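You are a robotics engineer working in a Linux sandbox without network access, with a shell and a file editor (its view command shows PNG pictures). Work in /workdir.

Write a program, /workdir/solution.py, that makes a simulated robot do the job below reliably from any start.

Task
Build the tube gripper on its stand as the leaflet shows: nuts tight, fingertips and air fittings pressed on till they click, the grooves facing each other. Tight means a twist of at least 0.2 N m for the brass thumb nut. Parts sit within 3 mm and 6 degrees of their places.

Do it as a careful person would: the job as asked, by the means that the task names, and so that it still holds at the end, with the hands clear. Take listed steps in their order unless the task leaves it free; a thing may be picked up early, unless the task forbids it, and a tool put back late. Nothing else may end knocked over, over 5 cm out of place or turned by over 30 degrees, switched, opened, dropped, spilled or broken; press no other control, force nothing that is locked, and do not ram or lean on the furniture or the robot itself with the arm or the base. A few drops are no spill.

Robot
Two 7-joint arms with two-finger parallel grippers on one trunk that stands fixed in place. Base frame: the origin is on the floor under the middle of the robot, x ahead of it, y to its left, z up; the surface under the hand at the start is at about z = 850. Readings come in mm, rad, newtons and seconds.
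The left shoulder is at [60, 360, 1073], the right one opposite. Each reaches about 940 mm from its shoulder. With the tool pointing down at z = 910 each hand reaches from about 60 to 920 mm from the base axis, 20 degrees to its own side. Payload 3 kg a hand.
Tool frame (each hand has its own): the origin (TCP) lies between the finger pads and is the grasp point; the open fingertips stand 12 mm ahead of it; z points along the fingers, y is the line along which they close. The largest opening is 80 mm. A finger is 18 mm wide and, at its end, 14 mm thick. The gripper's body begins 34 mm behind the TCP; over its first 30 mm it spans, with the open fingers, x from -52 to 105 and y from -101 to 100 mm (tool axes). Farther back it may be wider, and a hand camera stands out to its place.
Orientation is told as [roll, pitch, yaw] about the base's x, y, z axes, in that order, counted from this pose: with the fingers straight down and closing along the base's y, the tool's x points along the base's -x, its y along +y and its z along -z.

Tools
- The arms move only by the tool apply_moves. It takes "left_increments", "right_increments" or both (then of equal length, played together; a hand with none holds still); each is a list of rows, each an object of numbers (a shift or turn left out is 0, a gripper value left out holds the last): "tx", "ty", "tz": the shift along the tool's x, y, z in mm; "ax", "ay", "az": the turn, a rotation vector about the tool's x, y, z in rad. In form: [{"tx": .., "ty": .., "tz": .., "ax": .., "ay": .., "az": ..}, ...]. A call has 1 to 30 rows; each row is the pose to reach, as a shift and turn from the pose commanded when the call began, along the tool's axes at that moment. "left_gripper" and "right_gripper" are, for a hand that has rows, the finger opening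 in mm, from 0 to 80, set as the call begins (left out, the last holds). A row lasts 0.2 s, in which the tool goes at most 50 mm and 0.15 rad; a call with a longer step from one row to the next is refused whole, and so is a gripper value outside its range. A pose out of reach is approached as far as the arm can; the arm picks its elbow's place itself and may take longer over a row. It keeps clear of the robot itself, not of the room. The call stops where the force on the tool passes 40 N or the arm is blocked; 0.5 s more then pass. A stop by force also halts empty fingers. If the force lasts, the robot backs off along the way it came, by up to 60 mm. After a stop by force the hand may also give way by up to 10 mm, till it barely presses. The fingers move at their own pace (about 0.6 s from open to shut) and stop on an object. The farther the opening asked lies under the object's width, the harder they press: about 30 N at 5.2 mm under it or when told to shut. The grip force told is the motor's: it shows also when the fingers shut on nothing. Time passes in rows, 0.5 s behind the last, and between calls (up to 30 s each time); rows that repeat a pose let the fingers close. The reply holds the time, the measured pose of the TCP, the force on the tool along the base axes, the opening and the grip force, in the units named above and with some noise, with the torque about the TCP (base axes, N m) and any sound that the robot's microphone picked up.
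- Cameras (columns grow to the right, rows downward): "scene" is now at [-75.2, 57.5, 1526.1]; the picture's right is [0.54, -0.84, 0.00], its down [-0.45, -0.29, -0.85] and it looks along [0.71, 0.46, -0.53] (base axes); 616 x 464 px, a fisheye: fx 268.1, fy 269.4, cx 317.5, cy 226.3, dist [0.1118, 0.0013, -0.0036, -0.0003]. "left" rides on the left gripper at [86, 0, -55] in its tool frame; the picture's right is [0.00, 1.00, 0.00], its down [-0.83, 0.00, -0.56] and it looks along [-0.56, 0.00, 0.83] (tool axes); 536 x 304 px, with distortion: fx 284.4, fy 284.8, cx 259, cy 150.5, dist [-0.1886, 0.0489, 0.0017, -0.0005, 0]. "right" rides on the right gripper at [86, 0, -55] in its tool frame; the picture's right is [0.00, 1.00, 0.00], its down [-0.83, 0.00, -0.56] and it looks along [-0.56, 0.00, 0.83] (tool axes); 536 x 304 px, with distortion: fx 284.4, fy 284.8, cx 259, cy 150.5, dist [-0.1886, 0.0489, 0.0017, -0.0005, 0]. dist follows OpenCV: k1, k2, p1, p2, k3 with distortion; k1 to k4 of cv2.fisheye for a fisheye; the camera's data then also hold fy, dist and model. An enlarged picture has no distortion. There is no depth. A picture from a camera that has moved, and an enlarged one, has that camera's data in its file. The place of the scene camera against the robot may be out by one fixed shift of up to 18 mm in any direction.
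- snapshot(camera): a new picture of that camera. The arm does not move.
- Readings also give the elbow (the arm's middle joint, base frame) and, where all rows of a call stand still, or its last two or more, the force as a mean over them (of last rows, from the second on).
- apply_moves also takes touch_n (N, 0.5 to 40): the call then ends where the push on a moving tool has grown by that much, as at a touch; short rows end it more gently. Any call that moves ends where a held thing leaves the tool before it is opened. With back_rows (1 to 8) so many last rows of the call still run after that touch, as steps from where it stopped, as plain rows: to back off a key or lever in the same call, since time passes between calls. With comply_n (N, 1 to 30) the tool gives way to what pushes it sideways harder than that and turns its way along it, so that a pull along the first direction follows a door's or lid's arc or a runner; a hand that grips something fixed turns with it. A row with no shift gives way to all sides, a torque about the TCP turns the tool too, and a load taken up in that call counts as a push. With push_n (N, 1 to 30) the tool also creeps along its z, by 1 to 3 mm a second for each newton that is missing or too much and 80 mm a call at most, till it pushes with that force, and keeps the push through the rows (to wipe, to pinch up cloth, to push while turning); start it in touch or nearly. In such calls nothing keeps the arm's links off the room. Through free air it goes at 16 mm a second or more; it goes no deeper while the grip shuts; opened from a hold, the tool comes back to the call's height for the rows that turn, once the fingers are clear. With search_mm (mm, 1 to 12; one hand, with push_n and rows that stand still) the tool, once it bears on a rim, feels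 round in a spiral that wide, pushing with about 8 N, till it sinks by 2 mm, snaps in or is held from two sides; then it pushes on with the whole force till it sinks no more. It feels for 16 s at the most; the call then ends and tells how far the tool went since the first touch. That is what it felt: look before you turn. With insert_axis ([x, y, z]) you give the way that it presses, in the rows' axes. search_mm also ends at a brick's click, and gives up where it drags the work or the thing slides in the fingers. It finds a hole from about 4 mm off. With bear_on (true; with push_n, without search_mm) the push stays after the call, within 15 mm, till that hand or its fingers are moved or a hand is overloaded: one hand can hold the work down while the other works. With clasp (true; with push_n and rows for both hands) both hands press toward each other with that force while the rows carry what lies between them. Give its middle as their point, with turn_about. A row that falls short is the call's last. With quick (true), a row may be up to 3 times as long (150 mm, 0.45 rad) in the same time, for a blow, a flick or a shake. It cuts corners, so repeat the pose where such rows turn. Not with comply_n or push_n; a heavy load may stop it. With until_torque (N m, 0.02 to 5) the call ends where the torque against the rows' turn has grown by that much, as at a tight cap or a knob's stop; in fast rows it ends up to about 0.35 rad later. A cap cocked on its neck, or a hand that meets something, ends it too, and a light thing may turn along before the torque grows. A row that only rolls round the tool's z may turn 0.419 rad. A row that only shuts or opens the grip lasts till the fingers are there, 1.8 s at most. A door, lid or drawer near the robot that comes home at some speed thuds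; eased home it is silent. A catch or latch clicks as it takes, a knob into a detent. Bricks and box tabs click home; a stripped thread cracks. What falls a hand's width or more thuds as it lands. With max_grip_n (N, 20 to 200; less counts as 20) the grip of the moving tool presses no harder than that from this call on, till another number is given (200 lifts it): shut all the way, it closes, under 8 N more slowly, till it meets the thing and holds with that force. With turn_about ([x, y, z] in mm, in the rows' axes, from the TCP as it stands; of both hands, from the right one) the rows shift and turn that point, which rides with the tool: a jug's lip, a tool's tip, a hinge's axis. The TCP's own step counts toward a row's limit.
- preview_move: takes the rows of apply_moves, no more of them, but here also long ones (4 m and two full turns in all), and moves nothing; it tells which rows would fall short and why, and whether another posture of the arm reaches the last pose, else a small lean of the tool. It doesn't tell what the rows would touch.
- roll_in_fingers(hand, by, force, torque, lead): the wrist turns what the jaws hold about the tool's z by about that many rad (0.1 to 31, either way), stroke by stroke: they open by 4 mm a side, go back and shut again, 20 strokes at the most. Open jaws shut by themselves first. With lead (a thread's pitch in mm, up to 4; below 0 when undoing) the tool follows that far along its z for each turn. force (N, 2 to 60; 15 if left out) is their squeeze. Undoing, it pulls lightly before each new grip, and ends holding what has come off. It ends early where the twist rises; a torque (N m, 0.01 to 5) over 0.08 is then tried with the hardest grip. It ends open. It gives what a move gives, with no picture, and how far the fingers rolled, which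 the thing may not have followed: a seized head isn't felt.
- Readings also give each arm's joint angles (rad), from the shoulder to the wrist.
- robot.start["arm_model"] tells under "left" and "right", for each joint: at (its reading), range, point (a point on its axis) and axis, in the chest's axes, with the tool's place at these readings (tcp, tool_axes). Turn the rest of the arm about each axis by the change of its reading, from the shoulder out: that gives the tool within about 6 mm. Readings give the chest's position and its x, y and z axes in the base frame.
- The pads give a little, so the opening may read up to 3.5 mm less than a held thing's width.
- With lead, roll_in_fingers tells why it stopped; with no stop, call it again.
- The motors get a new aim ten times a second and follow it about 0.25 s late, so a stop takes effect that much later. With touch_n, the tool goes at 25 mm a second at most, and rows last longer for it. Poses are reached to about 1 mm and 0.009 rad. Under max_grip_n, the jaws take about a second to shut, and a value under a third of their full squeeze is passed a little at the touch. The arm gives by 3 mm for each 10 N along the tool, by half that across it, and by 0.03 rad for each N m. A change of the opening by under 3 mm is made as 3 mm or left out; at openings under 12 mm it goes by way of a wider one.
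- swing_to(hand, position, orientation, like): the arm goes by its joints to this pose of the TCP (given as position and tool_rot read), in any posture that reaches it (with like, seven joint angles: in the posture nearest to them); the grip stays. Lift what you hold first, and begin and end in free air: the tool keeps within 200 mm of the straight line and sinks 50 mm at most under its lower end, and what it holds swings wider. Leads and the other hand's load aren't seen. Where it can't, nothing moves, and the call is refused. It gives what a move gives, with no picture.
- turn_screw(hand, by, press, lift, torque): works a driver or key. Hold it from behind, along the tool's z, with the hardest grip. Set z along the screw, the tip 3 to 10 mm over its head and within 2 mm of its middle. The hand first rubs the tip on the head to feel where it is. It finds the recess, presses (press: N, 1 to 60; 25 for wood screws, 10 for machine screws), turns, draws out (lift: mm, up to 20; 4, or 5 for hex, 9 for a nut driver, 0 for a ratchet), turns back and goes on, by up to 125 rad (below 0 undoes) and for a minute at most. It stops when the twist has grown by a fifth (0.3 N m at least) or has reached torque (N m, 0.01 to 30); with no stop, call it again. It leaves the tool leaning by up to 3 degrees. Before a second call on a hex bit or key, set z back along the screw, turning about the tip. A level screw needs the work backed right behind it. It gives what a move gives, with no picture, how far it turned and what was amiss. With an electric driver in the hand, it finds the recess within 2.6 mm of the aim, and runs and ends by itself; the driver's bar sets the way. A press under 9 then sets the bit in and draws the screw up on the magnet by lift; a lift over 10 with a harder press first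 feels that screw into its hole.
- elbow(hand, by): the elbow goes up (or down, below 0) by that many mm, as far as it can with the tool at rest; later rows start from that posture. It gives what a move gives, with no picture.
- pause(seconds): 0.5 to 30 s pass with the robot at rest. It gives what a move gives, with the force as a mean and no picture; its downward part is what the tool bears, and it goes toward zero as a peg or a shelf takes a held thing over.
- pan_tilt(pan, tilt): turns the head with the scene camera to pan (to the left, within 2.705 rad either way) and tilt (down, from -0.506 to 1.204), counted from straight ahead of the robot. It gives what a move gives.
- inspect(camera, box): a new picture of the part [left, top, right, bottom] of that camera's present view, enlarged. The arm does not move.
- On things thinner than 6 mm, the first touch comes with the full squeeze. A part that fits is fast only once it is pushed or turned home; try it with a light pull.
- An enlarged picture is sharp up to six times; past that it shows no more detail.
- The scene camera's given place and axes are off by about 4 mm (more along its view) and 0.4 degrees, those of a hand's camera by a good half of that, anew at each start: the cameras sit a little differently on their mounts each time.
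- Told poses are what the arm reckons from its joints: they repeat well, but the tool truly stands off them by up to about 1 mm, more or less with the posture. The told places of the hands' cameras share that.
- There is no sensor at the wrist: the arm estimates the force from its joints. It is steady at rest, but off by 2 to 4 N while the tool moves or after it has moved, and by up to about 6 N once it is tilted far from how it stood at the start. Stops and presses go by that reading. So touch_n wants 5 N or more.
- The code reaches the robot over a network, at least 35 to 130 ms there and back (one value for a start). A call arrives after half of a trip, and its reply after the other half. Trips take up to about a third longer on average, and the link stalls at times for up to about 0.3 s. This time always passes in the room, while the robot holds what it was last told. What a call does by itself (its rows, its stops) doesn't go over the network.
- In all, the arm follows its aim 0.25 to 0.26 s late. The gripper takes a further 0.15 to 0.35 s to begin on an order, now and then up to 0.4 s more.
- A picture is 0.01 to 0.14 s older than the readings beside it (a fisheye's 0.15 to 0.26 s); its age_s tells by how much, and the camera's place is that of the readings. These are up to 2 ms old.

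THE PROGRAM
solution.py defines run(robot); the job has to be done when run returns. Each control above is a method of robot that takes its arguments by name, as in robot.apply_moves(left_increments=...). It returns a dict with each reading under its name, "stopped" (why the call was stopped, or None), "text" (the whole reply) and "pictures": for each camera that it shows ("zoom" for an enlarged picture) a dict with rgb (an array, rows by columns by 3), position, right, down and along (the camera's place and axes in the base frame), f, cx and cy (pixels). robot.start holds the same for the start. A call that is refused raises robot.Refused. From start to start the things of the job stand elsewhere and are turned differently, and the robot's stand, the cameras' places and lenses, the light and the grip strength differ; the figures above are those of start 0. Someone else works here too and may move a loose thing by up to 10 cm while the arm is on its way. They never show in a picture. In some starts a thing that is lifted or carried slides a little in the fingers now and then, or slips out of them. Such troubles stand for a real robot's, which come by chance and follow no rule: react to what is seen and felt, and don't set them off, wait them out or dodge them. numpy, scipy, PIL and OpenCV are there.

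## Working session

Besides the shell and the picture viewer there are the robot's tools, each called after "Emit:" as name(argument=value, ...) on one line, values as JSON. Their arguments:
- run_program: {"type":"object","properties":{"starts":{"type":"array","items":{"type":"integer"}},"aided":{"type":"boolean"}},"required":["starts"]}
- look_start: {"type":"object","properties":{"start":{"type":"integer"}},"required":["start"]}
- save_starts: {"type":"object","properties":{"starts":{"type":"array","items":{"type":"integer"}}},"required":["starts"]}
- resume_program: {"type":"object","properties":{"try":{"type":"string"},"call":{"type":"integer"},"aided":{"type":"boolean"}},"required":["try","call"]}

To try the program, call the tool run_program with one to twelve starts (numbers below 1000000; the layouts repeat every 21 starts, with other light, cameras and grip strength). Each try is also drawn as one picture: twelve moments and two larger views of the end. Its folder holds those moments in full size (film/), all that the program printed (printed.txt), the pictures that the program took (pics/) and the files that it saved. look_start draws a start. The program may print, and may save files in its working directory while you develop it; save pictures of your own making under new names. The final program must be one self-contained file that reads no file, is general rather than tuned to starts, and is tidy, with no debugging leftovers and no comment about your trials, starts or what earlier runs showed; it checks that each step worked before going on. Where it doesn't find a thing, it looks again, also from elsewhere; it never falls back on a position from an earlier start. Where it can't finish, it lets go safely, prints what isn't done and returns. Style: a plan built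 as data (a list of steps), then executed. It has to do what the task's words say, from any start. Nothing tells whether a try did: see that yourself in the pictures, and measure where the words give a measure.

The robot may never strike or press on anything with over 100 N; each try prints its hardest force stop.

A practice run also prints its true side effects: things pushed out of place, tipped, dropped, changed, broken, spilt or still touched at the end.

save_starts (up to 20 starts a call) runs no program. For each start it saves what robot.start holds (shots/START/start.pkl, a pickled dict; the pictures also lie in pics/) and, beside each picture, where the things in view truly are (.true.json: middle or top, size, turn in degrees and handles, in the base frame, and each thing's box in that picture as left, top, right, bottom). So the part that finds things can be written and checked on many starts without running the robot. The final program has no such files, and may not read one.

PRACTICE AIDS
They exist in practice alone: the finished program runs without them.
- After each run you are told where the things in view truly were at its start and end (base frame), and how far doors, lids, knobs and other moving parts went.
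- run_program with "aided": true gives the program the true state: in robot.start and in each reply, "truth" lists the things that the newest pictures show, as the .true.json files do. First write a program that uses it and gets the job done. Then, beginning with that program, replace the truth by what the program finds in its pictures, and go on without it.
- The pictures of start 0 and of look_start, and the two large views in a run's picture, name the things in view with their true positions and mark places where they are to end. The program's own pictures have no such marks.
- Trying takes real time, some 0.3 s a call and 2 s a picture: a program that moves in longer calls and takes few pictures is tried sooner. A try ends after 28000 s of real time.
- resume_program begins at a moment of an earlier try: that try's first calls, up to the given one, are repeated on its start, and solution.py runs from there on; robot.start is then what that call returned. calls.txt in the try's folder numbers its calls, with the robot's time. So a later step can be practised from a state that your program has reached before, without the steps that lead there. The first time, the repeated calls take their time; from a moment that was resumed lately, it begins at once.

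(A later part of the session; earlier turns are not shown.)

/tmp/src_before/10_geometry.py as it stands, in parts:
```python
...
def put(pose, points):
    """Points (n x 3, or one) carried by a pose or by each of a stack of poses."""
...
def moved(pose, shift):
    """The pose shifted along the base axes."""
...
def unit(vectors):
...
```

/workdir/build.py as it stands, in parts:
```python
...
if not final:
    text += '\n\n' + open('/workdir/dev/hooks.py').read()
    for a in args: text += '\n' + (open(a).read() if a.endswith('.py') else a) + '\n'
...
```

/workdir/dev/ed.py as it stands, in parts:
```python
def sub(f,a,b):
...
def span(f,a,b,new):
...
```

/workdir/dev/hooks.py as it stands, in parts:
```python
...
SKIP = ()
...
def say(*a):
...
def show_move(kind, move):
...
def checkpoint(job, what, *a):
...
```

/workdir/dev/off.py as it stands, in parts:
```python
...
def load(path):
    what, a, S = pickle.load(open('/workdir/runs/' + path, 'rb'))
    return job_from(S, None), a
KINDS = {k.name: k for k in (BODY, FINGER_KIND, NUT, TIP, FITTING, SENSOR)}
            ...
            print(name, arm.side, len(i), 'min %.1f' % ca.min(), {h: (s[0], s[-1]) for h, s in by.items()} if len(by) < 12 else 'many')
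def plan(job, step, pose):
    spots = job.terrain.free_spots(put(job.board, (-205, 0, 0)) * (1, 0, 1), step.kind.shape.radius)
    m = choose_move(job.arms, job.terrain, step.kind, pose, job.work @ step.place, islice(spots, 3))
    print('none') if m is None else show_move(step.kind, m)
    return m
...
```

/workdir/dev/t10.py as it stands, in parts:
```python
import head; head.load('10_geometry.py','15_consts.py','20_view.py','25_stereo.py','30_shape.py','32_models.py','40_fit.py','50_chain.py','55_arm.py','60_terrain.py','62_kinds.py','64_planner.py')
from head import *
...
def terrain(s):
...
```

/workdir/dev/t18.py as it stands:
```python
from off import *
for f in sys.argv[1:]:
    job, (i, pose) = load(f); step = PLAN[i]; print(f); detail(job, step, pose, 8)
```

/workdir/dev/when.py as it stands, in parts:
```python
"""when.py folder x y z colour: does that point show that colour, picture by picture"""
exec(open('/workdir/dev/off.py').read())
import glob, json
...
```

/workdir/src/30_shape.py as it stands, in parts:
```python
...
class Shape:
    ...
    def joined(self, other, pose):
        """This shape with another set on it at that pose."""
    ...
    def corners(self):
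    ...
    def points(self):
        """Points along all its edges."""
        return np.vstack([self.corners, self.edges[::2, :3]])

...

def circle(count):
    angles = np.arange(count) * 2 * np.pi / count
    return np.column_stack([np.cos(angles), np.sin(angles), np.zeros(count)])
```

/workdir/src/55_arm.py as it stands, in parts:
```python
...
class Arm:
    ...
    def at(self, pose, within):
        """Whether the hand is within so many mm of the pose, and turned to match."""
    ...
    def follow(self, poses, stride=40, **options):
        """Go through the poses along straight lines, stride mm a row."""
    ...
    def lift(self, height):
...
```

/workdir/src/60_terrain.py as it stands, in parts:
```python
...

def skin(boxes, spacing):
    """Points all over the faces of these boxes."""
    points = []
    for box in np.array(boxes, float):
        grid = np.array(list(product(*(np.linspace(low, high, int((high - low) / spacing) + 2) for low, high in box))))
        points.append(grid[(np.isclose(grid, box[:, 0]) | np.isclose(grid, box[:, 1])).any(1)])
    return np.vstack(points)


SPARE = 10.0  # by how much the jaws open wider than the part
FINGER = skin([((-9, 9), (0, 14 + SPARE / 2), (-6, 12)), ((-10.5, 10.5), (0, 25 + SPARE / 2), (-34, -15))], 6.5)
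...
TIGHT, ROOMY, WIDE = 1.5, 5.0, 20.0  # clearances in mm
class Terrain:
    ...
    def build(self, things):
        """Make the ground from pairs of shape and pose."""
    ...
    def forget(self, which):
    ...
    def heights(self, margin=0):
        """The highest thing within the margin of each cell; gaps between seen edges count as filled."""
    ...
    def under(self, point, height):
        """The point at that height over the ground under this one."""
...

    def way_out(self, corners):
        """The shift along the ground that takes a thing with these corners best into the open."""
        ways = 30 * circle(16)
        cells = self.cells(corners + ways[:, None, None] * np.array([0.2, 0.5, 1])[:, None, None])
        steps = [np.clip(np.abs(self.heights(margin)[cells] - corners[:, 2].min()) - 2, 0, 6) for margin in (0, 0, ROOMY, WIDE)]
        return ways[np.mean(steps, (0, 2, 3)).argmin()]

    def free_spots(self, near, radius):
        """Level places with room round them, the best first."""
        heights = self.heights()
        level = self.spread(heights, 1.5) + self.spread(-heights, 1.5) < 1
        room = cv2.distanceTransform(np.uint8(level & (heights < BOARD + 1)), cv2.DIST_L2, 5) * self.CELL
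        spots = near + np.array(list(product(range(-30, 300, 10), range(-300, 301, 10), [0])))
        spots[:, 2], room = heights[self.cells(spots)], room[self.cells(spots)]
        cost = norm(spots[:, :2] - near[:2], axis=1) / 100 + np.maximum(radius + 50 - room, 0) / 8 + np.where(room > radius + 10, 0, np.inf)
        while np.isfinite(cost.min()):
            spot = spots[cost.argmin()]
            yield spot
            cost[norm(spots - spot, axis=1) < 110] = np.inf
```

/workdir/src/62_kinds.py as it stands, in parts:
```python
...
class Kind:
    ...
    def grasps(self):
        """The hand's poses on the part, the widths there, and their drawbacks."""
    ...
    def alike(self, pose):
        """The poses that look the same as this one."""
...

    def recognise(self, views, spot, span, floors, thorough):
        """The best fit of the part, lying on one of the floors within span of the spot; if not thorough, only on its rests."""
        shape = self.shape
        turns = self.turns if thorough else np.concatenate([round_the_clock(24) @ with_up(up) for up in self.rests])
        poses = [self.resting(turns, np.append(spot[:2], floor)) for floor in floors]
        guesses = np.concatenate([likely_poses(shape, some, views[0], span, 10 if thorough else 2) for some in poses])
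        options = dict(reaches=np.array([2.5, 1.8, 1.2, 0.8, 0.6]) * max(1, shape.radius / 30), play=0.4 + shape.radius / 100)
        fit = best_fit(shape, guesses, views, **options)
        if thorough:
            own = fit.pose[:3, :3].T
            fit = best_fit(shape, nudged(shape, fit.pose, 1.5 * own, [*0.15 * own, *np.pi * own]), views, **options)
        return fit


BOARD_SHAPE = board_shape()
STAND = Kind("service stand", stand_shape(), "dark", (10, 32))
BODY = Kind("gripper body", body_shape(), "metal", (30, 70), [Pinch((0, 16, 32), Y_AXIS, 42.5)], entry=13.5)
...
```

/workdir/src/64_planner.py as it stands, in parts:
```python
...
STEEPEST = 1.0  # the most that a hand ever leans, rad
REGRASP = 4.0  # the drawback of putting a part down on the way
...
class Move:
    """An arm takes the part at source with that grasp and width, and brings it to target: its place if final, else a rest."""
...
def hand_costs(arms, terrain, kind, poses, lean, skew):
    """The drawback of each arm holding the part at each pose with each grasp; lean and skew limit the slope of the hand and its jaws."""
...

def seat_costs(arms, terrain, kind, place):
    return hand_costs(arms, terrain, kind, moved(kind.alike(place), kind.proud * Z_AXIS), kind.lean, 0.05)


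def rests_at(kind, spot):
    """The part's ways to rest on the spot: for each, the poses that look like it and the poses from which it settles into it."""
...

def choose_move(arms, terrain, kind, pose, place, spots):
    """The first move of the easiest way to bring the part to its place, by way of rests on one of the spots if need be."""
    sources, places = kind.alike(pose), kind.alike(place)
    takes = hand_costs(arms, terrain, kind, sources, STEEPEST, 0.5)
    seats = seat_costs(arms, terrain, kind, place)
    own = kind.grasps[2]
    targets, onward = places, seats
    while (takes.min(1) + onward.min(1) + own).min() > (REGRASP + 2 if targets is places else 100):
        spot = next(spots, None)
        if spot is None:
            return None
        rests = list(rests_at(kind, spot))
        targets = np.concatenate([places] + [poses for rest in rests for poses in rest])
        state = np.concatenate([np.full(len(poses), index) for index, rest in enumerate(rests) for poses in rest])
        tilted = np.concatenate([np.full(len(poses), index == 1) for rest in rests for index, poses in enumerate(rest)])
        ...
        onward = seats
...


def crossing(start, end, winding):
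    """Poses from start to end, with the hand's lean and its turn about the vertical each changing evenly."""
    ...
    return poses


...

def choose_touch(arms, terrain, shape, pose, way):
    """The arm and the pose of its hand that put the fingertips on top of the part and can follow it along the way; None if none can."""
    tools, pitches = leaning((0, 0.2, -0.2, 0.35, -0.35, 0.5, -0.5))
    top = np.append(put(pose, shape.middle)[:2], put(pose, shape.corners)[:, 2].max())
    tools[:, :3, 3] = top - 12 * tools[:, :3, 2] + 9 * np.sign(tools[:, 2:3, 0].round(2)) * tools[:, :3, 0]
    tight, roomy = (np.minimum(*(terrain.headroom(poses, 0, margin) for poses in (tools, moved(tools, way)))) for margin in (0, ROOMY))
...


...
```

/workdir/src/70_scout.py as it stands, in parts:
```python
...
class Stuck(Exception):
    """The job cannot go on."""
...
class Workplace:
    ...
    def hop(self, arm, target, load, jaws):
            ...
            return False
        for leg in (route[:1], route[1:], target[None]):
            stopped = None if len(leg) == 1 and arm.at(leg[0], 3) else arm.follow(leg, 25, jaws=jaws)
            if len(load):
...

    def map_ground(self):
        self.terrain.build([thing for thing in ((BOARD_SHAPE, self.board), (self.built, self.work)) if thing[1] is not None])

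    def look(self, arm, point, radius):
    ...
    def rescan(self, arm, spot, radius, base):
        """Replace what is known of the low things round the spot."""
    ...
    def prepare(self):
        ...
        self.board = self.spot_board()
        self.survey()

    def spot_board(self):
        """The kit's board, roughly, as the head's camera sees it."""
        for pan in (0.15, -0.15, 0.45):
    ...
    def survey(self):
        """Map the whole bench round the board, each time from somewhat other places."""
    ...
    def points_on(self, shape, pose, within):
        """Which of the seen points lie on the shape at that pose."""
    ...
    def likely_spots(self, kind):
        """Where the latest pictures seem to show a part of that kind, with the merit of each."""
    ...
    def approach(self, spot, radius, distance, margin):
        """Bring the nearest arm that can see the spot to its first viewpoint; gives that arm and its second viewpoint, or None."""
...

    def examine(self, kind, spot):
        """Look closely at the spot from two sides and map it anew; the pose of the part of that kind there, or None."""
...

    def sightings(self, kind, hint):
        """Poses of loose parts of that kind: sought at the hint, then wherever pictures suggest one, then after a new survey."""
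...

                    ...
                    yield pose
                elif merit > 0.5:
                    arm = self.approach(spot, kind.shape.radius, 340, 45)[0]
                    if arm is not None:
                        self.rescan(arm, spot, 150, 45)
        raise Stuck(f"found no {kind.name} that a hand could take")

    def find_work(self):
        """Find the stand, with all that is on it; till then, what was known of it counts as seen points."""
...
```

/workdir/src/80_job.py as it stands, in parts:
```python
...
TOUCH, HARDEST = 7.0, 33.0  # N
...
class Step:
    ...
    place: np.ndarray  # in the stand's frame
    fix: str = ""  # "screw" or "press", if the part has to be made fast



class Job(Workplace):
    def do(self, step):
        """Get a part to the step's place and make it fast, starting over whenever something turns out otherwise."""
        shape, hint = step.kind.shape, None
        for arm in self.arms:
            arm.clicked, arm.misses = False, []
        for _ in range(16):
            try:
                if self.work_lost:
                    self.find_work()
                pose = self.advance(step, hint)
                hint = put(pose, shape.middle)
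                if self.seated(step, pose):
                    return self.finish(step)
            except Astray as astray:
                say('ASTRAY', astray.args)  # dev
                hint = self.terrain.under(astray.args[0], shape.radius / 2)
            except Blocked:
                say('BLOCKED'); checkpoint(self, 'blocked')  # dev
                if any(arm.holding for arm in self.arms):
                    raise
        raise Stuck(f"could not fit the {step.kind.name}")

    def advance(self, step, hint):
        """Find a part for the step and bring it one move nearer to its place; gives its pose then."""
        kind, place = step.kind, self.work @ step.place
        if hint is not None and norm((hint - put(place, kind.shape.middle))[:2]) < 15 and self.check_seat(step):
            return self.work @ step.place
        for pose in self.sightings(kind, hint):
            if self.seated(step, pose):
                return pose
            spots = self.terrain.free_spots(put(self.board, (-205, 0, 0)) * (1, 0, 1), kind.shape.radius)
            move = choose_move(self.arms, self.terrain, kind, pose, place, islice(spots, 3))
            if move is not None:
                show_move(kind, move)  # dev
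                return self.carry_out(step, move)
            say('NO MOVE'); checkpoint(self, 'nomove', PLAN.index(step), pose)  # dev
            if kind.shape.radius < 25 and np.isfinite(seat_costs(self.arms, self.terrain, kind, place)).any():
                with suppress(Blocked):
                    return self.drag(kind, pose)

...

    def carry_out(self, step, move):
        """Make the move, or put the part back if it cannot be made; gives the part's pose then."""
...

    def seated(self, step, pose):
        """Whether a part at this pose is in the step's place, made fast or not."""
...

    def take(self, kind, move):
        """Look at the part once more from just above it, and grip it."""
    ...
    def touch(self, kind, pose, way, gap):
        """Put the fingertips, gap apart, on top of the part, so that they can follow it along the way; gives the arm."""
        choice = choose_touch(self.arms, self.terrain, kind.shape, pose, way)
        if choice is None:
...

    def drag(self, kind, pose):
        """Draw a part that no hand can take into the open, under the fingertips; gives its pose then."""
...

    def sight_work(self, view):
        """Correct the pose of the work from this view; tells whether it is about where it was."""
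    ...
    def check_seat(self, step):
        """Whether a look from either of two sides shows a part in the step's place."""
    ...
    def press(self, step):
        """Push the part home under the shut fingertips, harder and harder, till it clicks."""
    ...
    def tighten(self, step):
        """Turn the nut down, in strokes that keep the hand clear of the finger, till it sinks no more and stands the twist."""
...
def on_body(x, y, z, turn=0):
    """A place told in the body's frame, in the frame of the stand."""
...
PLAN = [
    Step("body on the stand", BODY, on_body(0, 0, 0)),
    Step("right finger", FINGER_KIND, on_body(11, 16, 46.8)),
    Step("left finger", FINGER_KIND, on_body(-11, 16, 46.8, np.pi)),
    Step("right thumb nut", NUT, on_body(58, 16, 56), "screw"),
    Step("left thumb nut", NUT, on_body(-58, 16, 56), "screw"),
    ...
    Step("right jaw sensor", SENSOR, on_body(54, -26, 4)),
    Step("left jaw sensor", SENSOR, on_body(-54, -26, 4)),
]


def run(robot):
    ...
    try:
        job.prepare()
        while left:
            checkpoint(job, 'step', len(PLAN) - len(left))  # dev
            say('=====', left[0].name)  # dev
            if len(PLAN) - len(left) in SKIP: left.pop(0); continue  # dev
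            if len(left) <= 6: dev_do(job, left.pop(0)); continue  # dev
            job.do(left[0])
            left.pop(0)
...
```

```bash
cd /workdir/dev; python t17.py 024_start0/state/0201_nomove.pkl; python t18.py 024_start0/state/0201_nomove.pkl; cd ..; W=170 dev/log.sh 024_start0 | sed -n 14,40p; cat src/00_head.py src/10_geometry.py src/20_view.py src/40_fit.py src/25_stereo.py
```

```text
024_start0/state/0201_nomove.pkl right thumb nut [877.91 155.47 859.14] [-0.    0.02  1.  ] -79.95379083478737 work [780.43 153.9  857.21] -89.34741647024352
take left 0 min inf {}
take right 0 min inf {}
seat left 176 min 0.4 many
seat right 0 min inf {}
024_start0/state/0201_nomove.pkl
left
  head/slant (160, 11) w 25.2 tcp [876. 156. 880.] fingers 6.4 hand -15.1 room 0.02 wrist 92 [ 0.23  1.23  0.02  0.64 -0.02  1.08 -3.24]
  head/slant (175, 11) w 25.2 tcp [876. 155. 880.] fingers 6.4 hand -15.2 room 0.01 wrist 93 [ 0.25  1.23  0.02  0.63 -0.06  1.09 -2.95]
  head/slant (160, 16) w 25.2 tcp [879. 155. 881.] fingers 6.7 hand -20.3 room 0.26 wrist 83 [ 0.23  1.11  0.03  0.88 -0.01  0.87 -3.25]
  head/slant (-170, 16) w 25.2 tcp [879. 156. 881.] fingers 7.0 hand -20.4 room 0.20 wrist 86 [ 0.26  1.14  0.01  0.82 -0.16  0.93 -2.62]
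  head/slant (175, 16) w 25.2 tcp [879. 155. 881.] fingers 6.8 hand -20.4 room 0.26 wrist 94 [ 0.24  1.12  0.02  0.88 -0.09  0.88 -2.93]
right
 109 124s work 0.79 score 106 at [779.9 155.8 873. ] up [0. -0. 1.] low 859.2 d [-0.49 1.06 -0.56] [-0. 0. 0.8] deg
 111 126s in hand gripper body 0.83 score 320 at [775.9 156.1 943.1] up [0. -0. 1.] low 909.7 d [-0.15 -0.35 -2.26] [-0.5 0.1 0.2] deg
 111 126s room 25.03
 115 131s lower TOUCH [0.38 -0.98 10.28] [0.8, -0.2, -4.0]
 116 133s search [0.48 -0.98 -0.92] | stopped in row 3 (left hand): it sank and bears again, or is held from two sides
 119 136s work 0.70 score 106 at [780.6 152.6 871.7] up [0. -0. 1.] low 857.9 d [0.7 -3.22 -1.22] [-0. -0. -0.2] deg
 119 136s seat gripper body 0.69 score 304 at [777.4 152.6 906.4] up [-0.01 0. 1. ] low 872.9 d [0.09 0.08 -0.32] [0.4 -0.1 -0. ] deg
 119 136s ===== right finger
 119 136s likely finger [(0.76, [609.0, 423.0]), (0.71, [660.0, 143.0]), (0.39, [1067.0, -93.0]), (0.37, [709.0, -92.0])]
 128 151s examine left finger 0.85 score 151 at [608.4 423.1 876.9] up [0. 0. 1.] low 849.9
 128 151s move left final width 10 tcp in part [5. 0. 35.] pick [0. 10.] put [-0. -179.] to [793. 142. 921.] up [0. -0. 1.] cpu 21 mem 161
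 131 159s pregrasp finger 0.83 score 149 at [607.1 423.2 878. ] up [-0. -0.01 1. ] low 850.9 d [-1.29 0.07 -0.01] [-0.2 -0.6 -0.3] deg
 136 166s descent None [0.12 -0.09 0.16] gap 9.3 10
 140 174s work 0.75 score 467 at [779.3 155.3 898.6] up [-0. -0. 1.] low 857.7 d [-1.3 2.74 -0.29] [0. 0. 0.] deg
 142 175s in hand finger 0.79 score 127 at [791.9 116.8 974.8] up [0. -0.01 1. ] low 947.7 d [-0.55 -0.02 -1.51] [-0.3 0.7 -0.1] deg
 142 175s room 24.24
 146 182s lower TOUCH [0.88 0.41 3.82] [0.8, 0.7, 0.9]
 147 199s search [1.88 -1.19 3.12] 
 151 202s work 0.73 score 432 at [778.9 155.1 898.6] up [0. -0. 1.] low 857.7 d [-0.38 -0.2 0.07] [-0. 0. -0.5] deg
 153 204s in hand finger 0.81 score 131 at [791.9 116.7 972.7] up [0.02 -0.02 1. ] low 945.0 d [-0.71 -0.33 -3.94] [-1. 1.1 -0.5] deg
 153 204s room 28.02
 156 210s lower TOUCH [0.59 0.01 1.62] [1.4, 0.7, 1.0]
 159 212s work 0.70 score 411 at [779.2 154.7 898.8] up [0. -0. 1.] low 857.9 d [0.26 -0.43 0.2 ] [0. 0. 0.] deg
 159 212s seat finger 0.89 score 153 at [792.2 116.2 947.5] up [0. -0.01 1. ] low 920.4 d [0.02 0.14 0.03] [-0.1 0.3 0.4] deg
 159 212s ===== left finger
 159 212s likely finger [(0.71, [660.0, 143.0]), (0.39, [1067.0, -93.0]), (0.37, [709.0, -92.0]), (0.36, [684.0, 90.0])]
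 169 229s examine left finger 0.85 score 151 at [659.7 144.4 884.4] up [-0. -0. 1.] low 857.4
"""Builds the tube gripper on its stand.

The hand cameras map the bench by stereo and find each part by fitting a model of its edges. A planner picks the arm and
the grasp, and puts a part down on the way where it has to be turned or passed on. Lengths are in mm, angles in rad.
"""
from contextlib import suppress
from dataclasses import dataclass, replace
from functools import cached_property
from itertools import islice, product

import cv2
import numpy as np
from numpy.lib.stride_tricks import sliding_window_view
from numpy.linalg import inv, norm
from scipy import ndimage
from scipy.linalg import block_diag
from scipy.spatial import ConvexHull, cKDTree
from scipy.spatial.transform import Rotation
# ---------------------------------------------------------------- poses (4 x 4 matrices, mm)

DOWN = np.diag([-1.0, 1.0, -1.0])
X_AXIS, Y_AXIS, Z_AXIS = np.eye(3)


def frame(shift=(0, 0, 0), turn=(0, 0, 0)):
    """The pose with this shift and rotation vector; stacks of either give a stack of poses."""
    shift, turn = np.broadcast_arrays(np.asarray(shift, float), np.asarray(turn, float))
    pose = np.zeros(shift.shape[:-1] + (4, 4))
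    pose[..., :3, :3] = Rotation.from_rotvec(turn.reshape(-1, 3).copy()).as_matrix().reshape(shift.shape[:-1] + (3, 3))
    pose[..., :3, 3] = shift
    pose[..., 3, 3] = 1
    return pose


def spin(axis, angle):
    return frame(turn=np.multiply.outer(angle, axis))


def from_axes(x, y, z, origin=(0, 0, 0)):
    u, _, vt = np.linalg.svd(np.column_stack([x, y, z]))
    pose = frame(origin)
    pose[:3, :3] = u @ vt
    return pose


def from_reading(position, angles):
    return from_axes(*(Rotation.from_euler("xyz", angles).as_matrix() @ DOWN).T, position)


def to_angles(pose):
    return Rotation.from_matrix(pose[:3, :3] @ DOWN).as_euler("xyz")


def put(pose, points):
    """Points (n x 3, or one) carried by a pose or by each of a stack of poses."""
    points = np.asarray(points, float)
    origin = pose[..., None, :3, 3] if points.ndim > 1 else pose[..., :3, 3]
    return points @ np.swapaxes(pose[..., :3, :3], -1, -2) + origin


def turn_of(pose):
    turns = Rotation.from_matrix(pose[..., :3, :3].reshape(-1, 3, 3)).as_rotvec()
    return turns.reshape(pose.shape[:-2] + (3,))


def moved(pose, shift):
    """The pose shifted along the base axes."""
    return frame(shift) @ pose


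def unit(vectors):
    vectors = np.asarray(vectors, float)
    return vectors / np.maximum(norm(vectors, axis=-1, keepdims=True), 1e-9)


def between(a, b, share):
    """The pose (or poses) that share of the way from a to b."""
    step = inv(a) @ b
    return a @ frame(np.multiply.outer(share, step[:3, 3]), np.multiply.outer(share, turn_of(step)))


def heading(vector):
    return np.arctan2(vector[1], vector[0])


def tipped_to(pose, own_axis, direction):
    """The pose turned about its origin, by the shortest way, till own_axis lies along direction."""
    axis = pose[:3, :3] @ own_axis
    cross = np.cross(axis, direction)
    result = spin(unit(cross), np.arctan2(norm(cross), axis @ direction)) @ pose
    result[:3, 3] = pose[:3, 3]
    return result
# ---------------------------------------------------------------- pictures

class View:
    """A picture without distortion, its camera's pose, and the solids (the hand's own fingers) that hide part of it."""

    def __init__(self, picture, correction=np.eye(4), blinds=()):
        self.pose = from_axes(picture["right"], picture["down"], picture["along"], picture["position"]) @ correction
        self.focal, self.centre = picture["f"], np.array([picture["cx"], picture["cy"]])
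        self.size = np.array(picture["rgb"].shape[1::-1])
        self.image = cv2.GaussianBlur(np.uint8(picture["rgb"]), (0, 0), 0.7)
        self.blinds = blinds

    @property
    def eye(self):
        return self.pose[:3, 3]

    def pixels(self, points):
        local = (points - self.eye) @ self.pose[:3, :3]
        return self.focal * local[..., :2] / np.maximum(local[..., 2:], 1) + self.centre

    def scale(self, points):
        """Pixels to the millimetre at these points."""
        return self.focal / np.maximum((points - self.eye) @ self.pose[:3, 2], 1)

    def rays(self, pixels):
        return (pixels - self.centre) / self.focal @ self.pose[:3, :2].T + self.pose[:3, 2]

    def on_level(self, pixels, height):
        rays = self.rays(pixels)
        return self.eye + rays * ((height - self.eye[2]) / rays[..., 2])[..., None]

    def shows(self, points):
        pixels = self.pixels(points)
        return ((pixels > 4) & (pixels < self.size - 5)).all(-1) & ~hidden(points, self.eye, self.blinds)

    def colours(self, pixels):
        if not len(pixels):
            return np.zeros(pixels.shape[:-1] + (3,), np.float32)
        grid = pixels.astype(np.float32).reshape(len(pixels), -1, 2)
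        found = cv2.remap(self.image, grid, None, cv2.INTER_LINEAR, borderMode=cv2.BORDER_REPLICATE)
        return np.float32(found).reshape(pixels.shape[:-1] + (3,))


def hull(corners):
    """The planes (outward normal, offset) of the convex solid round these corners."""
    planes = ConvexHull(corners).equations
    return planes[np.unique(planes.round(3), axis=0, return_index=True)[1]]


def hidden(points, eye, solids):
    """Which points the eye cannot see because one of the convex solids is in the way; both may be stacked."""
    result = np.zeros(points.shape[:-1], bool)
    for planes in solids:
        here = points @ planes[:, :3].T + planes[:, 3] + 0.1
        there = (eye @ planes[:, :3].T + planes[:, 3] + 0.1)[..., None, :]
        cut = here / (here - there + 1e-9)
        enters = np.where(here > 0, np.where(there < 0, cut, 2), 0).max(-1)
        leaves = np.where((there > 0) & (here <= 0), cut, 1).min(-1)
        result |= enters < leaves
    return result


def coloured(rgb, name):
    """Which of these colours go by that name."""
    if not rgb.size:
        return np.zeros(rgb.shape[:-1], bool)
    hsv = cv2.cvtColor(np.float32(rgb).reshape(-1, 1, 3) / 255, cv2.COLOR_RGB2HSV).reshape(rgb.shape)
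    low, high = COLOURS[name]
    return ((hsv >= low) & (hsv <= high)).all(-1)
# ---------------------------------------------------------------- finding a shape's pose in pictures

FINE = (2, 1.3, 0.9, 0.6, 0.5, 0.4)  # reaches for a pose that is nearly known


@dataclass
class Fit:
    pose: np.ndarray
    share: float
    score: float
    colour: float

    @property
    def hue(self):
        """A factor for the right colours, which highlights may hide in part."""
        return min(1, self.colour / 0.5)

    @property
    def sure(self):
        return self.share > 0.55


def edge_matches(shape, pose, view, reach):
    """For each edge point in sight: the point, its sideways direction, how far off (mm) the picture's edge lies, how sure that is, and its length."""
    points, pieces, shown = shape.outline(put(inv(pose), view.eye))
    points, pieces = put(pose, points[shown]), pieces[shown] @ pose[:3, :3].T
    shown = view.shows(points)
    points, pieces = points[shown], pieces[shown]
    pixels, scale = view.pixels(points), view.scale(points)
    run = view.pixels(points + pieces / 2) - view.pixels(points - pieces / 2)
    ahead = unit(run)
    across = ahead[:, ::-1] * (-1, 1)
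    steps = np.arange(-reach - 1, reach + 1.1, 0.5)
    grid = pixels[:, None, None] + steps[:, None, None] * across[:, None, None] + np.array([[-1.5], [0], [1.5]]) * ahead[:, None, None]
    strips = np.sqrt(view.colours(grid) + 15) * 22
    profile = strips.mean(2)
    slope = norm(profile[:, 2:] - profile[:, :-2], axis=-1)
    slope = np.maximum(slope - norm(strips[:, 1:-1, 2] - strips[:, 1:-1, 0], axis=-1) * 0.4, 0)
    peaks = (slope[:, 1:-1] >= slope[:, :-2]) & (slope[:, 1:-1] > slope[:, 2:])
    merit = peaks * slope[:, 1:-1] / (slope[:, 1:-1] + 12) * np.exp(-(steps[2:-2] / reach) ** 2 * 1.4)
    best, index = merit.argmax(1) + 1, np.arange(len(points))
    before, at, after = (slope[index, best + step] for step in (-1, 0, 1))
    offset = steps[1:-1][best] + np.clip(0.25 * (before - after) / np.minimum(before - 2 * at + after, -1e-6), -0.3, 0.3)
    depthward = -(across * (pixels - view.centre)).sum(1) / view.focal
    sideways = np.column_stack([across, depthward]) @ view.pose[:3, :3].T
    sure = np.clip((at - 1.5) / 4, 0, 1) * (merit.max(1) > 0)
    return points, sideways, offset / scale, sure, norm(run, axis=1) / scale, scale


def refine(shape, pose, views, slack=(8, 8, 8, 0.3, 0.3, 0.3), reaches=(3, 2, 1.3, 0.9, 0.6, 0.5), axes=np.eye(3), play=0.01):
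    """The fit in which the shape's edges lie on those in the views.

    slack: how far the given pose may be off, in mm and rad along and about the axes; reaches: how far (mm) each round looks for edges;
    play: how far (mm) each view may be shifted against the others.
    """
    stiffness = np.diag(1 / np.square([*slack, *[play] * 3 * len(views)]))
    change = np.zeros(len(stiffness))
    shifts = change[6:].reshape(-1, 3)
    for reach in reaches:
        pivot = put(pose, shape.middle)
        found = [edge_matches(shape, own, view, float(np.clip(round(reach * view.scale(pivot)), 2, 30)))
                 for own, view in zip(moved(pose, shifts), views)]
        points, sideways, offset, sure, length, scale = map(np.concatenate, zip(*found))
        jacobian = np.hstack([sideways @ axes, np.cross(points - pivot, sideways) @ axes, block_diag(*(matches[1] for matches in found))])
        spread = np.maximum(0.3 * reach, 0.6 / scale)
        step = np.zeros_like(change)
        for _ in range(4):
            weight = 0.1 * sure * length / (spread ** 2 + (offset - jacobian @ step) ** 2)
            step = np.linalg.solve((jacobian.T * weight) @ jacobian + stiffness, (jacobian.T * weight) @ offset - stiffness @ change)
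        change += step
        pose = frame(pivot + axes @ step[:3], axes @ step[3:6]) @ moved(pose, -pivot)
    return Fit(pose, *evidence(shape, moved(pose, shifts), views))


def evidence(shape, poses, views):
    """How well each view bears its pose out: the share of edge found, the found less the missing length (mm), and the share of right colours."""
    found = [edge_matches(shape, pose, view, 4.0) for pose, view in zip(poses, views)]
    _, _, offset, sure, length, scale = map(np.concatenate, zip(*found))
    support = sure * np.exp(-(offset / (0.25 + 0.8 / scale)) ** 2)
    right = [np.zeros(0)]
    for (pose, view), (name, spots) in product(zip(poses, views), shape.paints):
        spots = put(pose, spots[~hidden(spots, put(inv(pose), view.eye), shape.solids)])
        right.append(coloured(view.colours(view.pixels(spots[view.shows(spots)])), name))
    right = np.concatenate(right)
    return support @ length / max(length.sum(), 22 * len(views)), (support - 0.4) @ length / len(views), (right.sum() + 0.5) / (len(right) + 0.5)


def likely_poses(shape, poses, view, span, count):
    """Those of the poses whose outlines match the view best when each may slide by up to span on its level."""
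    poses = poses.copy()
    middle = put(poses, shape.middle).mean(0)
    grain = shape.radius / 24
    zoom, shift = 1 / (grain * view.scale(middle)), int(span / grain) + 1
    half = 40 + shift
    origin = view.pixels(middle) - half / zoom
    image = cv2.GaussianBlur(np.sqrt(np.float32(view.image) + 15) * 22, (0, 0), 0.45 / zoom)
    image = cv2.warpAffine(image, np.column_stack([zoom * np.eye(2), -zoom * origin]), (2 * half, 2 * half), borderMode=cv2.BORDER_REPLICATE)
    slopes = np.stack([cv2.Sobel(image, -1, 1, 0), cv2.Sobel(image, -1, 0, 1)], -1) / 8
    whole = np.square(slopes).sum((2, 3)) + 1e-6
    maps = []
    for across in circle(24)[:12, :2]:
        part = np.square(slopes @ across).sum(2)
        answer = np.float32((part / whole) ** 5 * part / (part + 6))
        answer = cv2.GaussianBlur(cv2.dilate(answer, np.ones((2, 2))), (0, 0), 0.9)
        maps.append(answer - 0.6 * cv2.blur(answer, (15, 15)) - 0.15)
    windows = sliding_window_view(np.float32(maps), (2 * shift + 1,) * 2, axis=(1, 2))
    scores = []
    for some in np.array_split(poses, len(poses) // 100 + 1):
        points, pieces, shown = shape.outline(put(inv(some), view.eye))
        pixels = view.pixels(put(some, points))
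        runs = view.pixels(put(some, points + pieces)) - pixels
        bins = np.round(np.arctan2(runs[..., 0], -runs[..., 1]) * 12 / np.pi).astype(int) % 12
        cells = np.clip(np.round((pixels - origin) * zoom).astype(int) - shift, 0, windows.shape[1] - 1)
        for pose, seen, length, way, cell in zip(some, shown, np.float32(norm(runs, axis=-1)), bins, cells):
            table = np.tensordot(length[seen], windows[way[seen], cell[seen, 1], cell[seen, 0]], 1)
            scores.append(table.max())
            slide = np.array(np.unravel_index(table.argmax(), table.shape))[::-1] - shift
            centre = put(pose, shape.middle)
            pose[:3, 3] += view.on_level(view.pixels(centre) + slide / zoom, centre[2]) - centre
    return poses[np.argsort(scores)[::-1][:count]]


def best_fit(shape, guesses, views, **options):
    """The best of the fits that start from these guesses."""
    return max((refine(shape, guess, views, **options) for guess in guesses), key=lambda fit: fit.score * fit.hue)


def nudged(shape, pose, shifts=(), turns=()):
    """The pose, and the poses got by each of these shifts and turns about the shape's middle, either way."""
    pivot = put(pose, shape.middle)
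    steps = [frame(pivot + side * np.array(shift)) for shift in shifts for side in (-1, 1)]
    steps += [frame(pivot, side * np.array(turn)) for turn in turns for side in (-1, 1)]
    return [pose] + [step @ moved(pose, -pivot) for step in steps]
def cloud_of(views, near, far):
    """Points and colours on the edges seen in the first view, by a sweep of planes from near to far through all views."""
    main, others = views[0], views[1:]
    corners = np.float32([(0, 0), (1, 0), (1, 1), (0, 1)]) * main.size

    def detail(view):
        tone = np.log(np.float32(view.image) + 25)
        return tone - cv2.GaussianBlur(tone, (0, 0), 2.5)

    def energy(image):
        return cv2.transform(image * image, np.ones((1, 3)))

    own = detail(main)
    strength = cv2.blur(energy(own), (7, 7))
    rows, columns = np.nonzero(energy(own) > np.maximum(2e-3, 0.8 * strength))
    base = max(norm(view.eye - main.eye) for view in others)
    nearness = np.arange(1 / far, 1 / near, 0.6 / (base * main.focal))
    costs = np.zeros((len(nearness), len(rows)), np.float32)
    for view in others:
        other = detail(view)
        for cost, depth in zip(costs, 1 / nearness):
            warp = cv2.getPerspectiveTransform(np.float32(corners), np.float32(view.pixels(main.eye + depth * main.rays(corners))))
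            seen = cv2.warpPerspective(other, warp, tuple(main.size), flags=cv2.INTER_LINEAR | cv2.WARP_INVERSE_MAP)
            cost += np.minimum(cv2.blur(energy(seen - own), (7, 7))[rows, columns] / (strength[rows, columns] + 4e-4), 1) / len(others)
    best, index = np.clip(costs.argmin(0), 1, len(nearness) - 2), np.arange(len(rows))
    before, at, after = (costs[best + step, index] for step in (-1, 0, 1))
    costs[np.clip(best + np.arange(-3, 4)[:, None], 0, len(nearness) - 1), index] = 1
    sure = (at < 0.2) & (at < 0.5 * costs.min(0) - 0.02) & (at < before) & (at < after)
    level = best + 0.5 * (before - after) / np.maximum(before - 2 * at + after, 1e-6)
    points = main.eye + main.rays(np.column_stack([columns, rows])) / np.interp(level, np.arange(len(nearness)), nearness)[:, None]
    sure &= main.shows(points) & (points[:, 2] > TABLE - 10)
    for reach, least, among in ((5, 6, sure), (20, 30, points[:, 2] > TABLE + 80)):
        among = among & sure
        sure[among] = cKDTree(points[sure]).query_ball_point(points[among], reach / main.scale(points[among]), return_length=True) >= least
    return points[sure], main.image[rows[sure], columns[sure]]
```

```bash
cd /workdir; cat dev/e.sh dev/ed.py; cp -r src /workdir/dev/src_024; dev/e.sh <<'EOF'
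sub('30_shape.py', '''        """Points along all its edges."""
        return np.vstack([self.corners, self.edges[::2, :3]])''', '''        """Points all over the boxes round its pieces."""
        return skin([np.column_stack([piece.min(0), piece.max(0)]) for piece in self.pieces], 7)''')
sub('60_terrain.py', '''def skin(boxes, spacing):
    """Points all over the faces of these boxes."""
    points = []
    for box in np.array(boxes, float):
        grid = np.array(list(product(*(np.linspace(low, high, int((high - low) / spacing) + 2) for low, high in box))))
        points.append(grid[(np.isclose(grid, box[:, 0]) | np.isclose(grid, box[:, 1])).any(1)])
    return np.vstack(points)


''', '')
sub('30_shape.py', '''def circle(count):''', '''def skin(boxes, spacing):
    """Points all over the faces of these boxes."""
    points = []
    for box in np.array(boxes, float):
        grid = np.array(list(product(*(np.linspace(low, high, int((high - low) / spacing) + 2) for low, high in box))))
        points.append(grid[(np.isclose(grid, box[:, 0]) | np.isclose(grid, box[:, 1])).any(1)])
    return np.vstack(points)


def circle(count):''')
span('60_terrain.py', '    def way_out(', '    def free_spots(', '''    def ways_out(self, corners, length, goal):
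        """Shifts along the ground for a thing with these corners: first those that take it into the open and towards the goal."""
        ways = circle(16)
        cells = self.cells(corners + length * ways[:, None, None] * np.array([0.2, 0.5, 1])[:, None, None])
        steps = [np.clip(np.abs(self.heights(margin)[cells] - corners[:, 2].min()) - 2, 0, 6) for margin in (0, 0, ROOMY, WIDE)]
        return length * ways[np.argsort(np.mean(steps, (0, 2, 3)) - 0.4 * ways @ unit(goal - corners.mean(0)))]

''')
sub('62_kinds.py', '''    def recognise(''', '''    def top(self, pose):
        """The point of the part at that pose on which fingertips can bear."""
        spot, pieces = put(pose, self.pinches[0].point)[:2], [put(pose, piece) for piece in self.shape.pieces]
        return np.append(spot, max(piece[:, 2].max() for piece in pieces if norm(np.clip(spot, piece[:, :2].min(0), piece[:, :2].max(0)) - spot) < 10))

    def recognise(''')
sub('64_planner.py', '''def choose_touch(arms, terrain, shape, pose, way):''', '''def choose_touch(arms, terrain, kind, pose, way):''')
sub('64_planner.py', '''    top = np.append(put(pose, shape.middle)[:2], put(pose, shape.corners)[:, 2].max())
    tools[:, :3, 3] = top - 12''', '''    tools[:, :3, 3] = kind.top(pose) - 12''')
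span('64_planner.py', 'def choose_move(', 'def crossing(', '''def choose_move(arms, terrain, kind, pose, place, spots, early):
    """The first move of the easiest way to bring the part to its place, by way of rests on one of the spots if need be, or if it is early."""
    sources, places = kind.alike(pose), kind.alike(place)
    takes = take_costs(arms, terrain, kind, pose)
    seats = seat_costs(arms, terrain, kind, place)
    own, direct = kind.grasps[2], seats + (np.inf if early else 0)
    targets, onward = places, direct
    while (takes.min(1) + onward.min(1) + own).min() > (REGRASP + 2 if targets is places else 100):
        spot = next(spots, None)
        if spot is None or np.isinf(takes.min()):
            return None
        rests = list(rests_at(kind, spot))
        targets = np.concatenate([places] + [poses for rest in rests for poses in rest])
        state = np.concatenate([np.full(len(poses), index) for index, rest in enumerate(rests) for poses in rest])
        tilted = np.concatenate([np.full(len(poses), index == 1) for rest in rests for index, poses in enumerate(rest)])
        costs = hand_costs(arms, terrain, kind, targets[len(places):], STEEPEST, 0.05)
        onward = direct
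        for _ in range(4):
            value = np.full(len(rests), np.inf)
            np.minimum.at(value, state[~tilted], (costs[:, ~tilted] + (np.minimum(onward.min(1), seats.min(1)) + own)[:, None]).min((0, 2)))
            onward = np.concatenate([direct, costs + np.float32(value[state] + REGRASP + 0.3 * tilted)[:, None]], 1)
    total = takes.min(1) + onward.min(1) + own
    arm, grasp = np.unravel_index(total.argmin(), total.shape)
    target = onward[arm, :, grasp].argmin()
    return Move(arms[arm], sources[takes[arm, :, grasp].argmin()], kind.grasps[0][grasp], kind.grasps[1][grasp], targets[target], target < len(places))


''')
sub('64_planner.py', '''def seat_costs(''', '''def take_costs(arms, terrain, kind, pose):
    return hand_costs(arms, terrain, kind, kind.alike(pose), STEEPEST, 0.5)


def seat_costs(''')
sub('70_scout.py', '''        for leg in (route[:1], route[1:], target[None]):
            stopped = None if len(leg) == 1 and arm.at(leg[0], 3) else arm.follow(leg, 25, jaws=jaws)''', '''        for leg, options in ((route[:1], {}), (route[1:], {}), (target[None], {"touch_n": 15})):
            stopped = None if len(leg) == 1 and arm.at(leg[0], 3) else arm.follow(leg, 25, jaws=jaws, **options)''')
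sub('70_scout.py', '''    def map_ground(self):
        self.terrain.build([thing for thing in ((BOARD_SHAPE, self.board), (self.built, self.work)) if thing[1] is not None])
''', '''    def map_ground(self, built=None):
        """Make the terrain's ground of the board and the work, as it is built by now unless told otherwise."""
        self.terrain.build([thing for thing in ((BOARD_SHAPE, self.board), (built or self.built, self.work)) if thing[1] is not None])
''')
sub('70_scout.py', '''                elif merit > 0.5:
                    arm = self.approach(spot, kind.shape.radius, 340, 45)[0]
                    if arm is not None:
                        self.rescan(arm, spot, 150, 45)
''', '''                elif merit > 0.5:
                    self.remap(spot)
''')
sub('70_scout.py', '''    def examine(self''', '''    def remap(self, spot):
        """Map the surroundings of the spot anew."""
        arm = self.approach(spot, 25, 340, 45)[0]
        if arm is not None:
            self.rescan(arm, spot, 150, 45)

    def examine(self''')
sub('80_job.py', '''    fix: str = ""  # "screw" or "press", if the part has to be made fast


''', '''    fix: str = ""  # "screw" or "press", if the part has to be made fast
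    early_from: np.ndarray = None  # if given, the part that lies there is only brought into the open for now

''')
span('80_job.py', 'class Job(', '    def carry_out(', '''class Job(Workplace):
    def early_steps(self):
        """Steps for the parts that seem to lie behind the stand, where the growing gripper may wall them in."""
        steps = []
        for step in {step.kind.name: step for step in PLAN[1:]}.values():
            for merit, spot in self.likely_spots(step.kind):
                aside, behind, _ = put(inv(self.work), spot)
                if merit > 0.3 and abs(aside) < 190 and 20 < behind < 220:
                    steps.append(replace(step, name=f"{step.kind.name} out from behind the stand", early_from=spot))
        return steps

    def do(self, step):
        """Get a part to where the step wants it and make it fast, starting over whenever something turns out otherwise."""
        shape, hint = step.kind.shape, step.early_from
        for arm in self.arms:
            arm.clicked, arm.misses = False, []
        for _ in range(16):
            try:
                if self.work_lost:
                    self.find_work()
                pose = self.advance(step, hint)
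                hint = put(pose, shape.middle)
                if self.arrived(step, pose):
                    return self.remap(hint) if step.early else self.finish(step)
            except Astray as astray:
                say('ASTRAY', astray.args)  # dev
                hint = self.terrain.under(astray.args[0], shape.radius / 2)
            except Blocked:
                say('BLOCKED'); checkpoint(self, 'blocked')  # dev
                if any(arm.holding for arm in self.arms):
                    raise
        raise Stuck(f"could not fit the {step.kind.name}")

    def advance(self, step, hint):
        """Find a part for the step and bring it one move nearer to its place; gives its pose then."""
        kind, place = step.kind, self.work @ step.place
        if hint is not None and norm((hint - put(place, kind.shape.middle))[:2]) < 15 and self.check_seat(step):
            return self.work @ step.place
        front = put(self.board, (-205, 0, 0)) * (1, 0, 1)
        for pose in self.sightings(kind, hint):
            if self.arrived(step, pose):
                return pose
            move = choose_move(self.arms, self.terrain, kind, pose, place, islice(self.terrain.free_spots(front, kind.shape.radius), 3), step.early)
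            if move is not None:
                show_move(kind, move)  # dev
                return self.carry_out(step, move)
            say('NO MOVE'); checkpoint(self, 'nomove', step, pose)  # dev
            if np.isfinite(seat_costs(self.arms, self.terrain, kind, place).min()):
                for way in self.terrain.ways_out(put(pose, kind.shape.corners), 20 + kind.shape.radius / 2, front)[:4]:
                    with suppress(Blocked):
                        return self.drag(kind, pose, way)
            self.remap(put(pose, kind.shape.middle))

    def arrived(self, step, pose):
        """Whether a part at this pose is in the step's place or, for an early step, where the finished gripper leaves it easy to take."""
        if not step.early:
            return self.seated(step, pose)
        self.map_ground(FINISHED)
        cost = (take_costs(self.arms, self.terrain, step.kind, pose) + step.kind.grasps[2]).min()
        self.map_ground()
        say('future cost', cost)  # dev
        return cost < 3

    def finish(self, step):
        """Make the seated part fast, and count it as a piece of the work."""
        if step.fix == "screw":
            self.tighten(step)
        if step.fix == "press":
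            self.press(step)
        self.built = self.built.joined(step.kind.shape, step.place)
        self.map_ground()

''')
sub('80_job.py', '''only brought into the open for now

''', '''only brought into the open for now

    @property
    def early(self):
        return self.early_from is not None


''')
sub('80_job.py', 'choose_touch(self.arms, self.terrain, kind.shape, pose, way)', 'choose_touch(self.arms, self.terrain, kind, pose, way)')
span('80_job.py', '    def drag(', '    def sight_work(', '''    def drag(self, kind, pose, way):
        """Draw a part that no hand can take along the way, under the fingertips; gives its pose then."""
        arm = self.touch(kind, pose, way, 7)
        arm.follow([moved(arm.pose, way)], 3, push_n=TOUCH + kind.shape.radius / 15)
        say('dragged', way, arm.reading['stopped'])  # dev
        arm.lift(40)
        return moved(pose, 0.7 * way)

''')
sub('80_job.py', '''on_body(-54, -26, 4)),
]
''', '''on_body(-54, -26, 4)),
]
FINISHED = reduce(lambda shape, step: shape.joined(step.kind.shape, step.place), PLAN, STAND.shape)
''')
sub('80_job.py', '''        job.prepare()
        while left:
            checkpoint(job, 'step', len(PLAN) - len(left))  # dev
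            say('=====', left[0].name)  # dev
            if len(PLAN) - len(left) in SKIP: left.pop(0); continue  # dev
''', '''        job.prepare()
        left = job.early_steps() + left
        while left:
            checkpoint(job, 'step', len(PLAN) - len(left))  # dev
            say('=====', left[0].name)  # dev
            if len(PLAN) - len(left) in SKIP: left.pop(0); continue  # dev
''')
sub('70_scout.py', '''        self.survey()

    def spot_board''', '''        self.survey()
        self.find_work()

    def spot_board''')
sub('00_head.py', 'from functools import cached_property', 'from functools import cached_property, reduce')
EOF
grep -n "early_from\|^class Job" -A1 src/80_job.py | head -30; grep -n "nomove\|what == 'over'" -A2 dev/hooks.py
```

```text
#!/bin/bash
# runs an edit script from stdin with sub/span at hand
cd /workdir/dev && { echo 'from ed import *'; cat; } | python -
def sub(f,a,b):
    s=open('/workdir/src/'+f).read(); assert s.count(a)==1,(f,a,s.count(a)); open('/workdir/src/'+f,'w').write(s.replace(a,b))
def span(f,a,b,new):
    s=open('/workdir/src/'+f).read(); i=s.index(a); j=s.index(b,i) if b else len(s); open('/workdir/src/'+f,'w').write(s[:i]+new+s[j:])
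14:    early_from: np.ndarray = None  # if given, the part that lies there is only brought into the open for now
15-
--
18:        return self.early_from is not None
19-
--
22:class Job(Workplace):
23-    def early_steps(self):
--
30:                    steps.append(replace(step, name=f"{step.kind.name} out from behind the stand", early_from=spot))
31-        return steps
--
35:        shape, hint = step.kind.shape, step.early_from
36-        for arm in self.arms:
65:    if what == 'over':
66-        step, move, held, home = a
67-        a = (PLAN.index(step), dict(vars(move), arm=job.arms.index(move.arm)), held, home)
```

```bash
cd /workdir; dev/e.sh <<'EOF'
sub('80_job.py', '''                aside, behind, _ = put(inv(self.work), spot)
''', '''                behind, aside, _ = spot - self.work[:3, 3]
''')
EOF
python - <<'EOF'
s=open('/workdir/dev/hooks.py').read()
s=s.replace("    if what == 'over':", "    if what == 'nomove': a = ([s.place is a[0].place for s in PLAN].index(True), a[1])\n    if what == 'over':")
open('/workdir/dev/hooks.py','w').write(s)
s=open('/workdir/dev/off.py').read()
s=s.replace("def plan(job, step, pose):", "def plan(job, step, pose, early=False):").replace("islice(spots, 3))", "islice(spots, 3), early)")
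open('/workdir/dev/off.py','w').write(s)
EOF
python build.py; cd dev; cat > t19.py <<'EOF'
from off import *
import glob, time
for k in KINDS.values(): print(k.name, len(k.shape.points))
for s, f in ((0, '0527'), (11, '0579')):
    late, (i, pose) = load('024_start%d/state/%s_nomove.pkl' % (s, f))
    job, _ = load(sorted(glob.glob('/workdir/runs/024_start%d/state/*_step.pkl' % s))[0].replace('/workdir/runs/', ''))
    job.work = late.work; job.map_ground()
    steps = job.early_steps(); print([(s.name, s.early_from.round()) for s in steps])
    job.terrain.forget(job.points_on(PLAN[i].kind.shape, pose, 6))
    print(job.arrived(steps[0], pose)); t = time.time(); plan(job, PLAN[i], pose, True); print(time.time() - t)
job, (i, pose) = load('024_start14/state/0101_nomove.pkl')
front = put(job.board, (-205, 0, 0)) * (1, 0, 1)
for way in job.terrain.ways_out(put(pose, BODY.shape.corners), 63, front)[:4]:
    c = choose_touch(job.arms, job.terrain, BODY, pose, way); print(way, c and c[1].round(2)[:3], BODY.top(pose))
EOF
python t19.py
```

```text
1855 lines
gripper body 1320
finger 188
thumb nut 98
fingertip 108
air fitting 96
jaw sensor 104
   0     0s likely finger [(0.76, [609.0, 423.0]), (0.74, [661.0, 144.0]), (0.6, [662.0, 145.0]), (0.37, [737.0, -146.0])]
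   0     0s likely thumb nut [(0.86, [797.0, -124.0]), (0.86, [797.0, -125.0]), (0.86, [797.0, -125.0]), (0.7, [882.0, 155.0])]
   0     0s likely fingertip [(0.83, [784.0, -54.0]), (0.81, [762.0, 18.0]), (0.03, [796.0, -124.0])]
   0     0s likely air fitting [(0.52, [850.0, -147.0]), (0.41, [685.0, 98.0])]
   0     0s likely jaw sensor [(0.8, [618.0, -85.0]), (0.7, [738.0, -145.0]), (0.41, [904.0, 62.0]), (0.16, [617.0, 409.0])]
[('thumb nut out from behind the stand', array([882., 155., 862.])), ('thumb nut out from behind the stand', array([882., 155., 862.])), ('thumb nut out from behind the stand', array([882., 155., 862.])), ('jaw sensor out from behind the stand', array([904.,  62., 858.]))]
   0     0s future cost inf
False
none
0.33559274673461914
   0     0s likely finger [(0.75, [564.0, 272.0]), (0.54, [566.0, 58.0]), (0.33, [872.0, -84.0]), (0.29, [847.0, 282.0])]
   0     0s likely thumb nut [(0.9, [734.0, -221.0]), (0.9, [734.0, -221.0]), (0.83, [825.0, -164.0]), (0.83, [825.0, -164.0])]
   0     0s likely fingertip [(0.73, [778.0, -61.0]), (0.72, [778.0, -61.0]), (0.58, [800.0, 82.0]), (0.57, [800.0, 82.0])]
   0     0s likely air fitting [(0.61, [629.0, -302.0]), (0.57, [515.0, -56.0])]
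   0     0s likely jaw sensor [(0.68, [554.0, 114.0]), (0.68, [725.0, -291.0]), (0.22, [516.0, -53.0]), (0.17, [786.0, -45.0])]
[('finger out from behind the stand', array([872., -84., 880.])), ('fingertip out from behind the stand', array([800.,  82., 862.])), ('fingertip out from behind the stand', array([778., -61., 873.])), ('fingertip out from behind the stand', array([778., -61., 872.])), ('fingertip out from behind the stand', array([800.,  82., 862.]))]
   0     0s future cost inf
False
none
0.2768442630767822
[-44.55 -44.55   0.  ] [[ -1.     0.     0.   747.24]
 [  0.     1.     0.   416.44]
 [  0.     0.    -1.   918.74]] [747.24 416.44 906.74]
[-58.2  -24.11   0.  ] [[ -1.     0.     0.   747.24]
 [  0.     1.     0.   416.44]
 [  0.     0.    -1.   918.74]] [747.24 416.44 906.74]
[-24.11 -58.2    0.  ] [[ -1.     0.     0.   747.24]
 [  0.     1.     0.   416.44]
 [  0.     0.    -1.   918.74]] [747.24 416.44 906.74]
[-63.   0.   0.] [[ -1.     0.     0.   747.24]
 [  0.     1.     0.   416.44]
 [  0.     0.    -1.   918.74]] [747.24 416.44 906.74]
```

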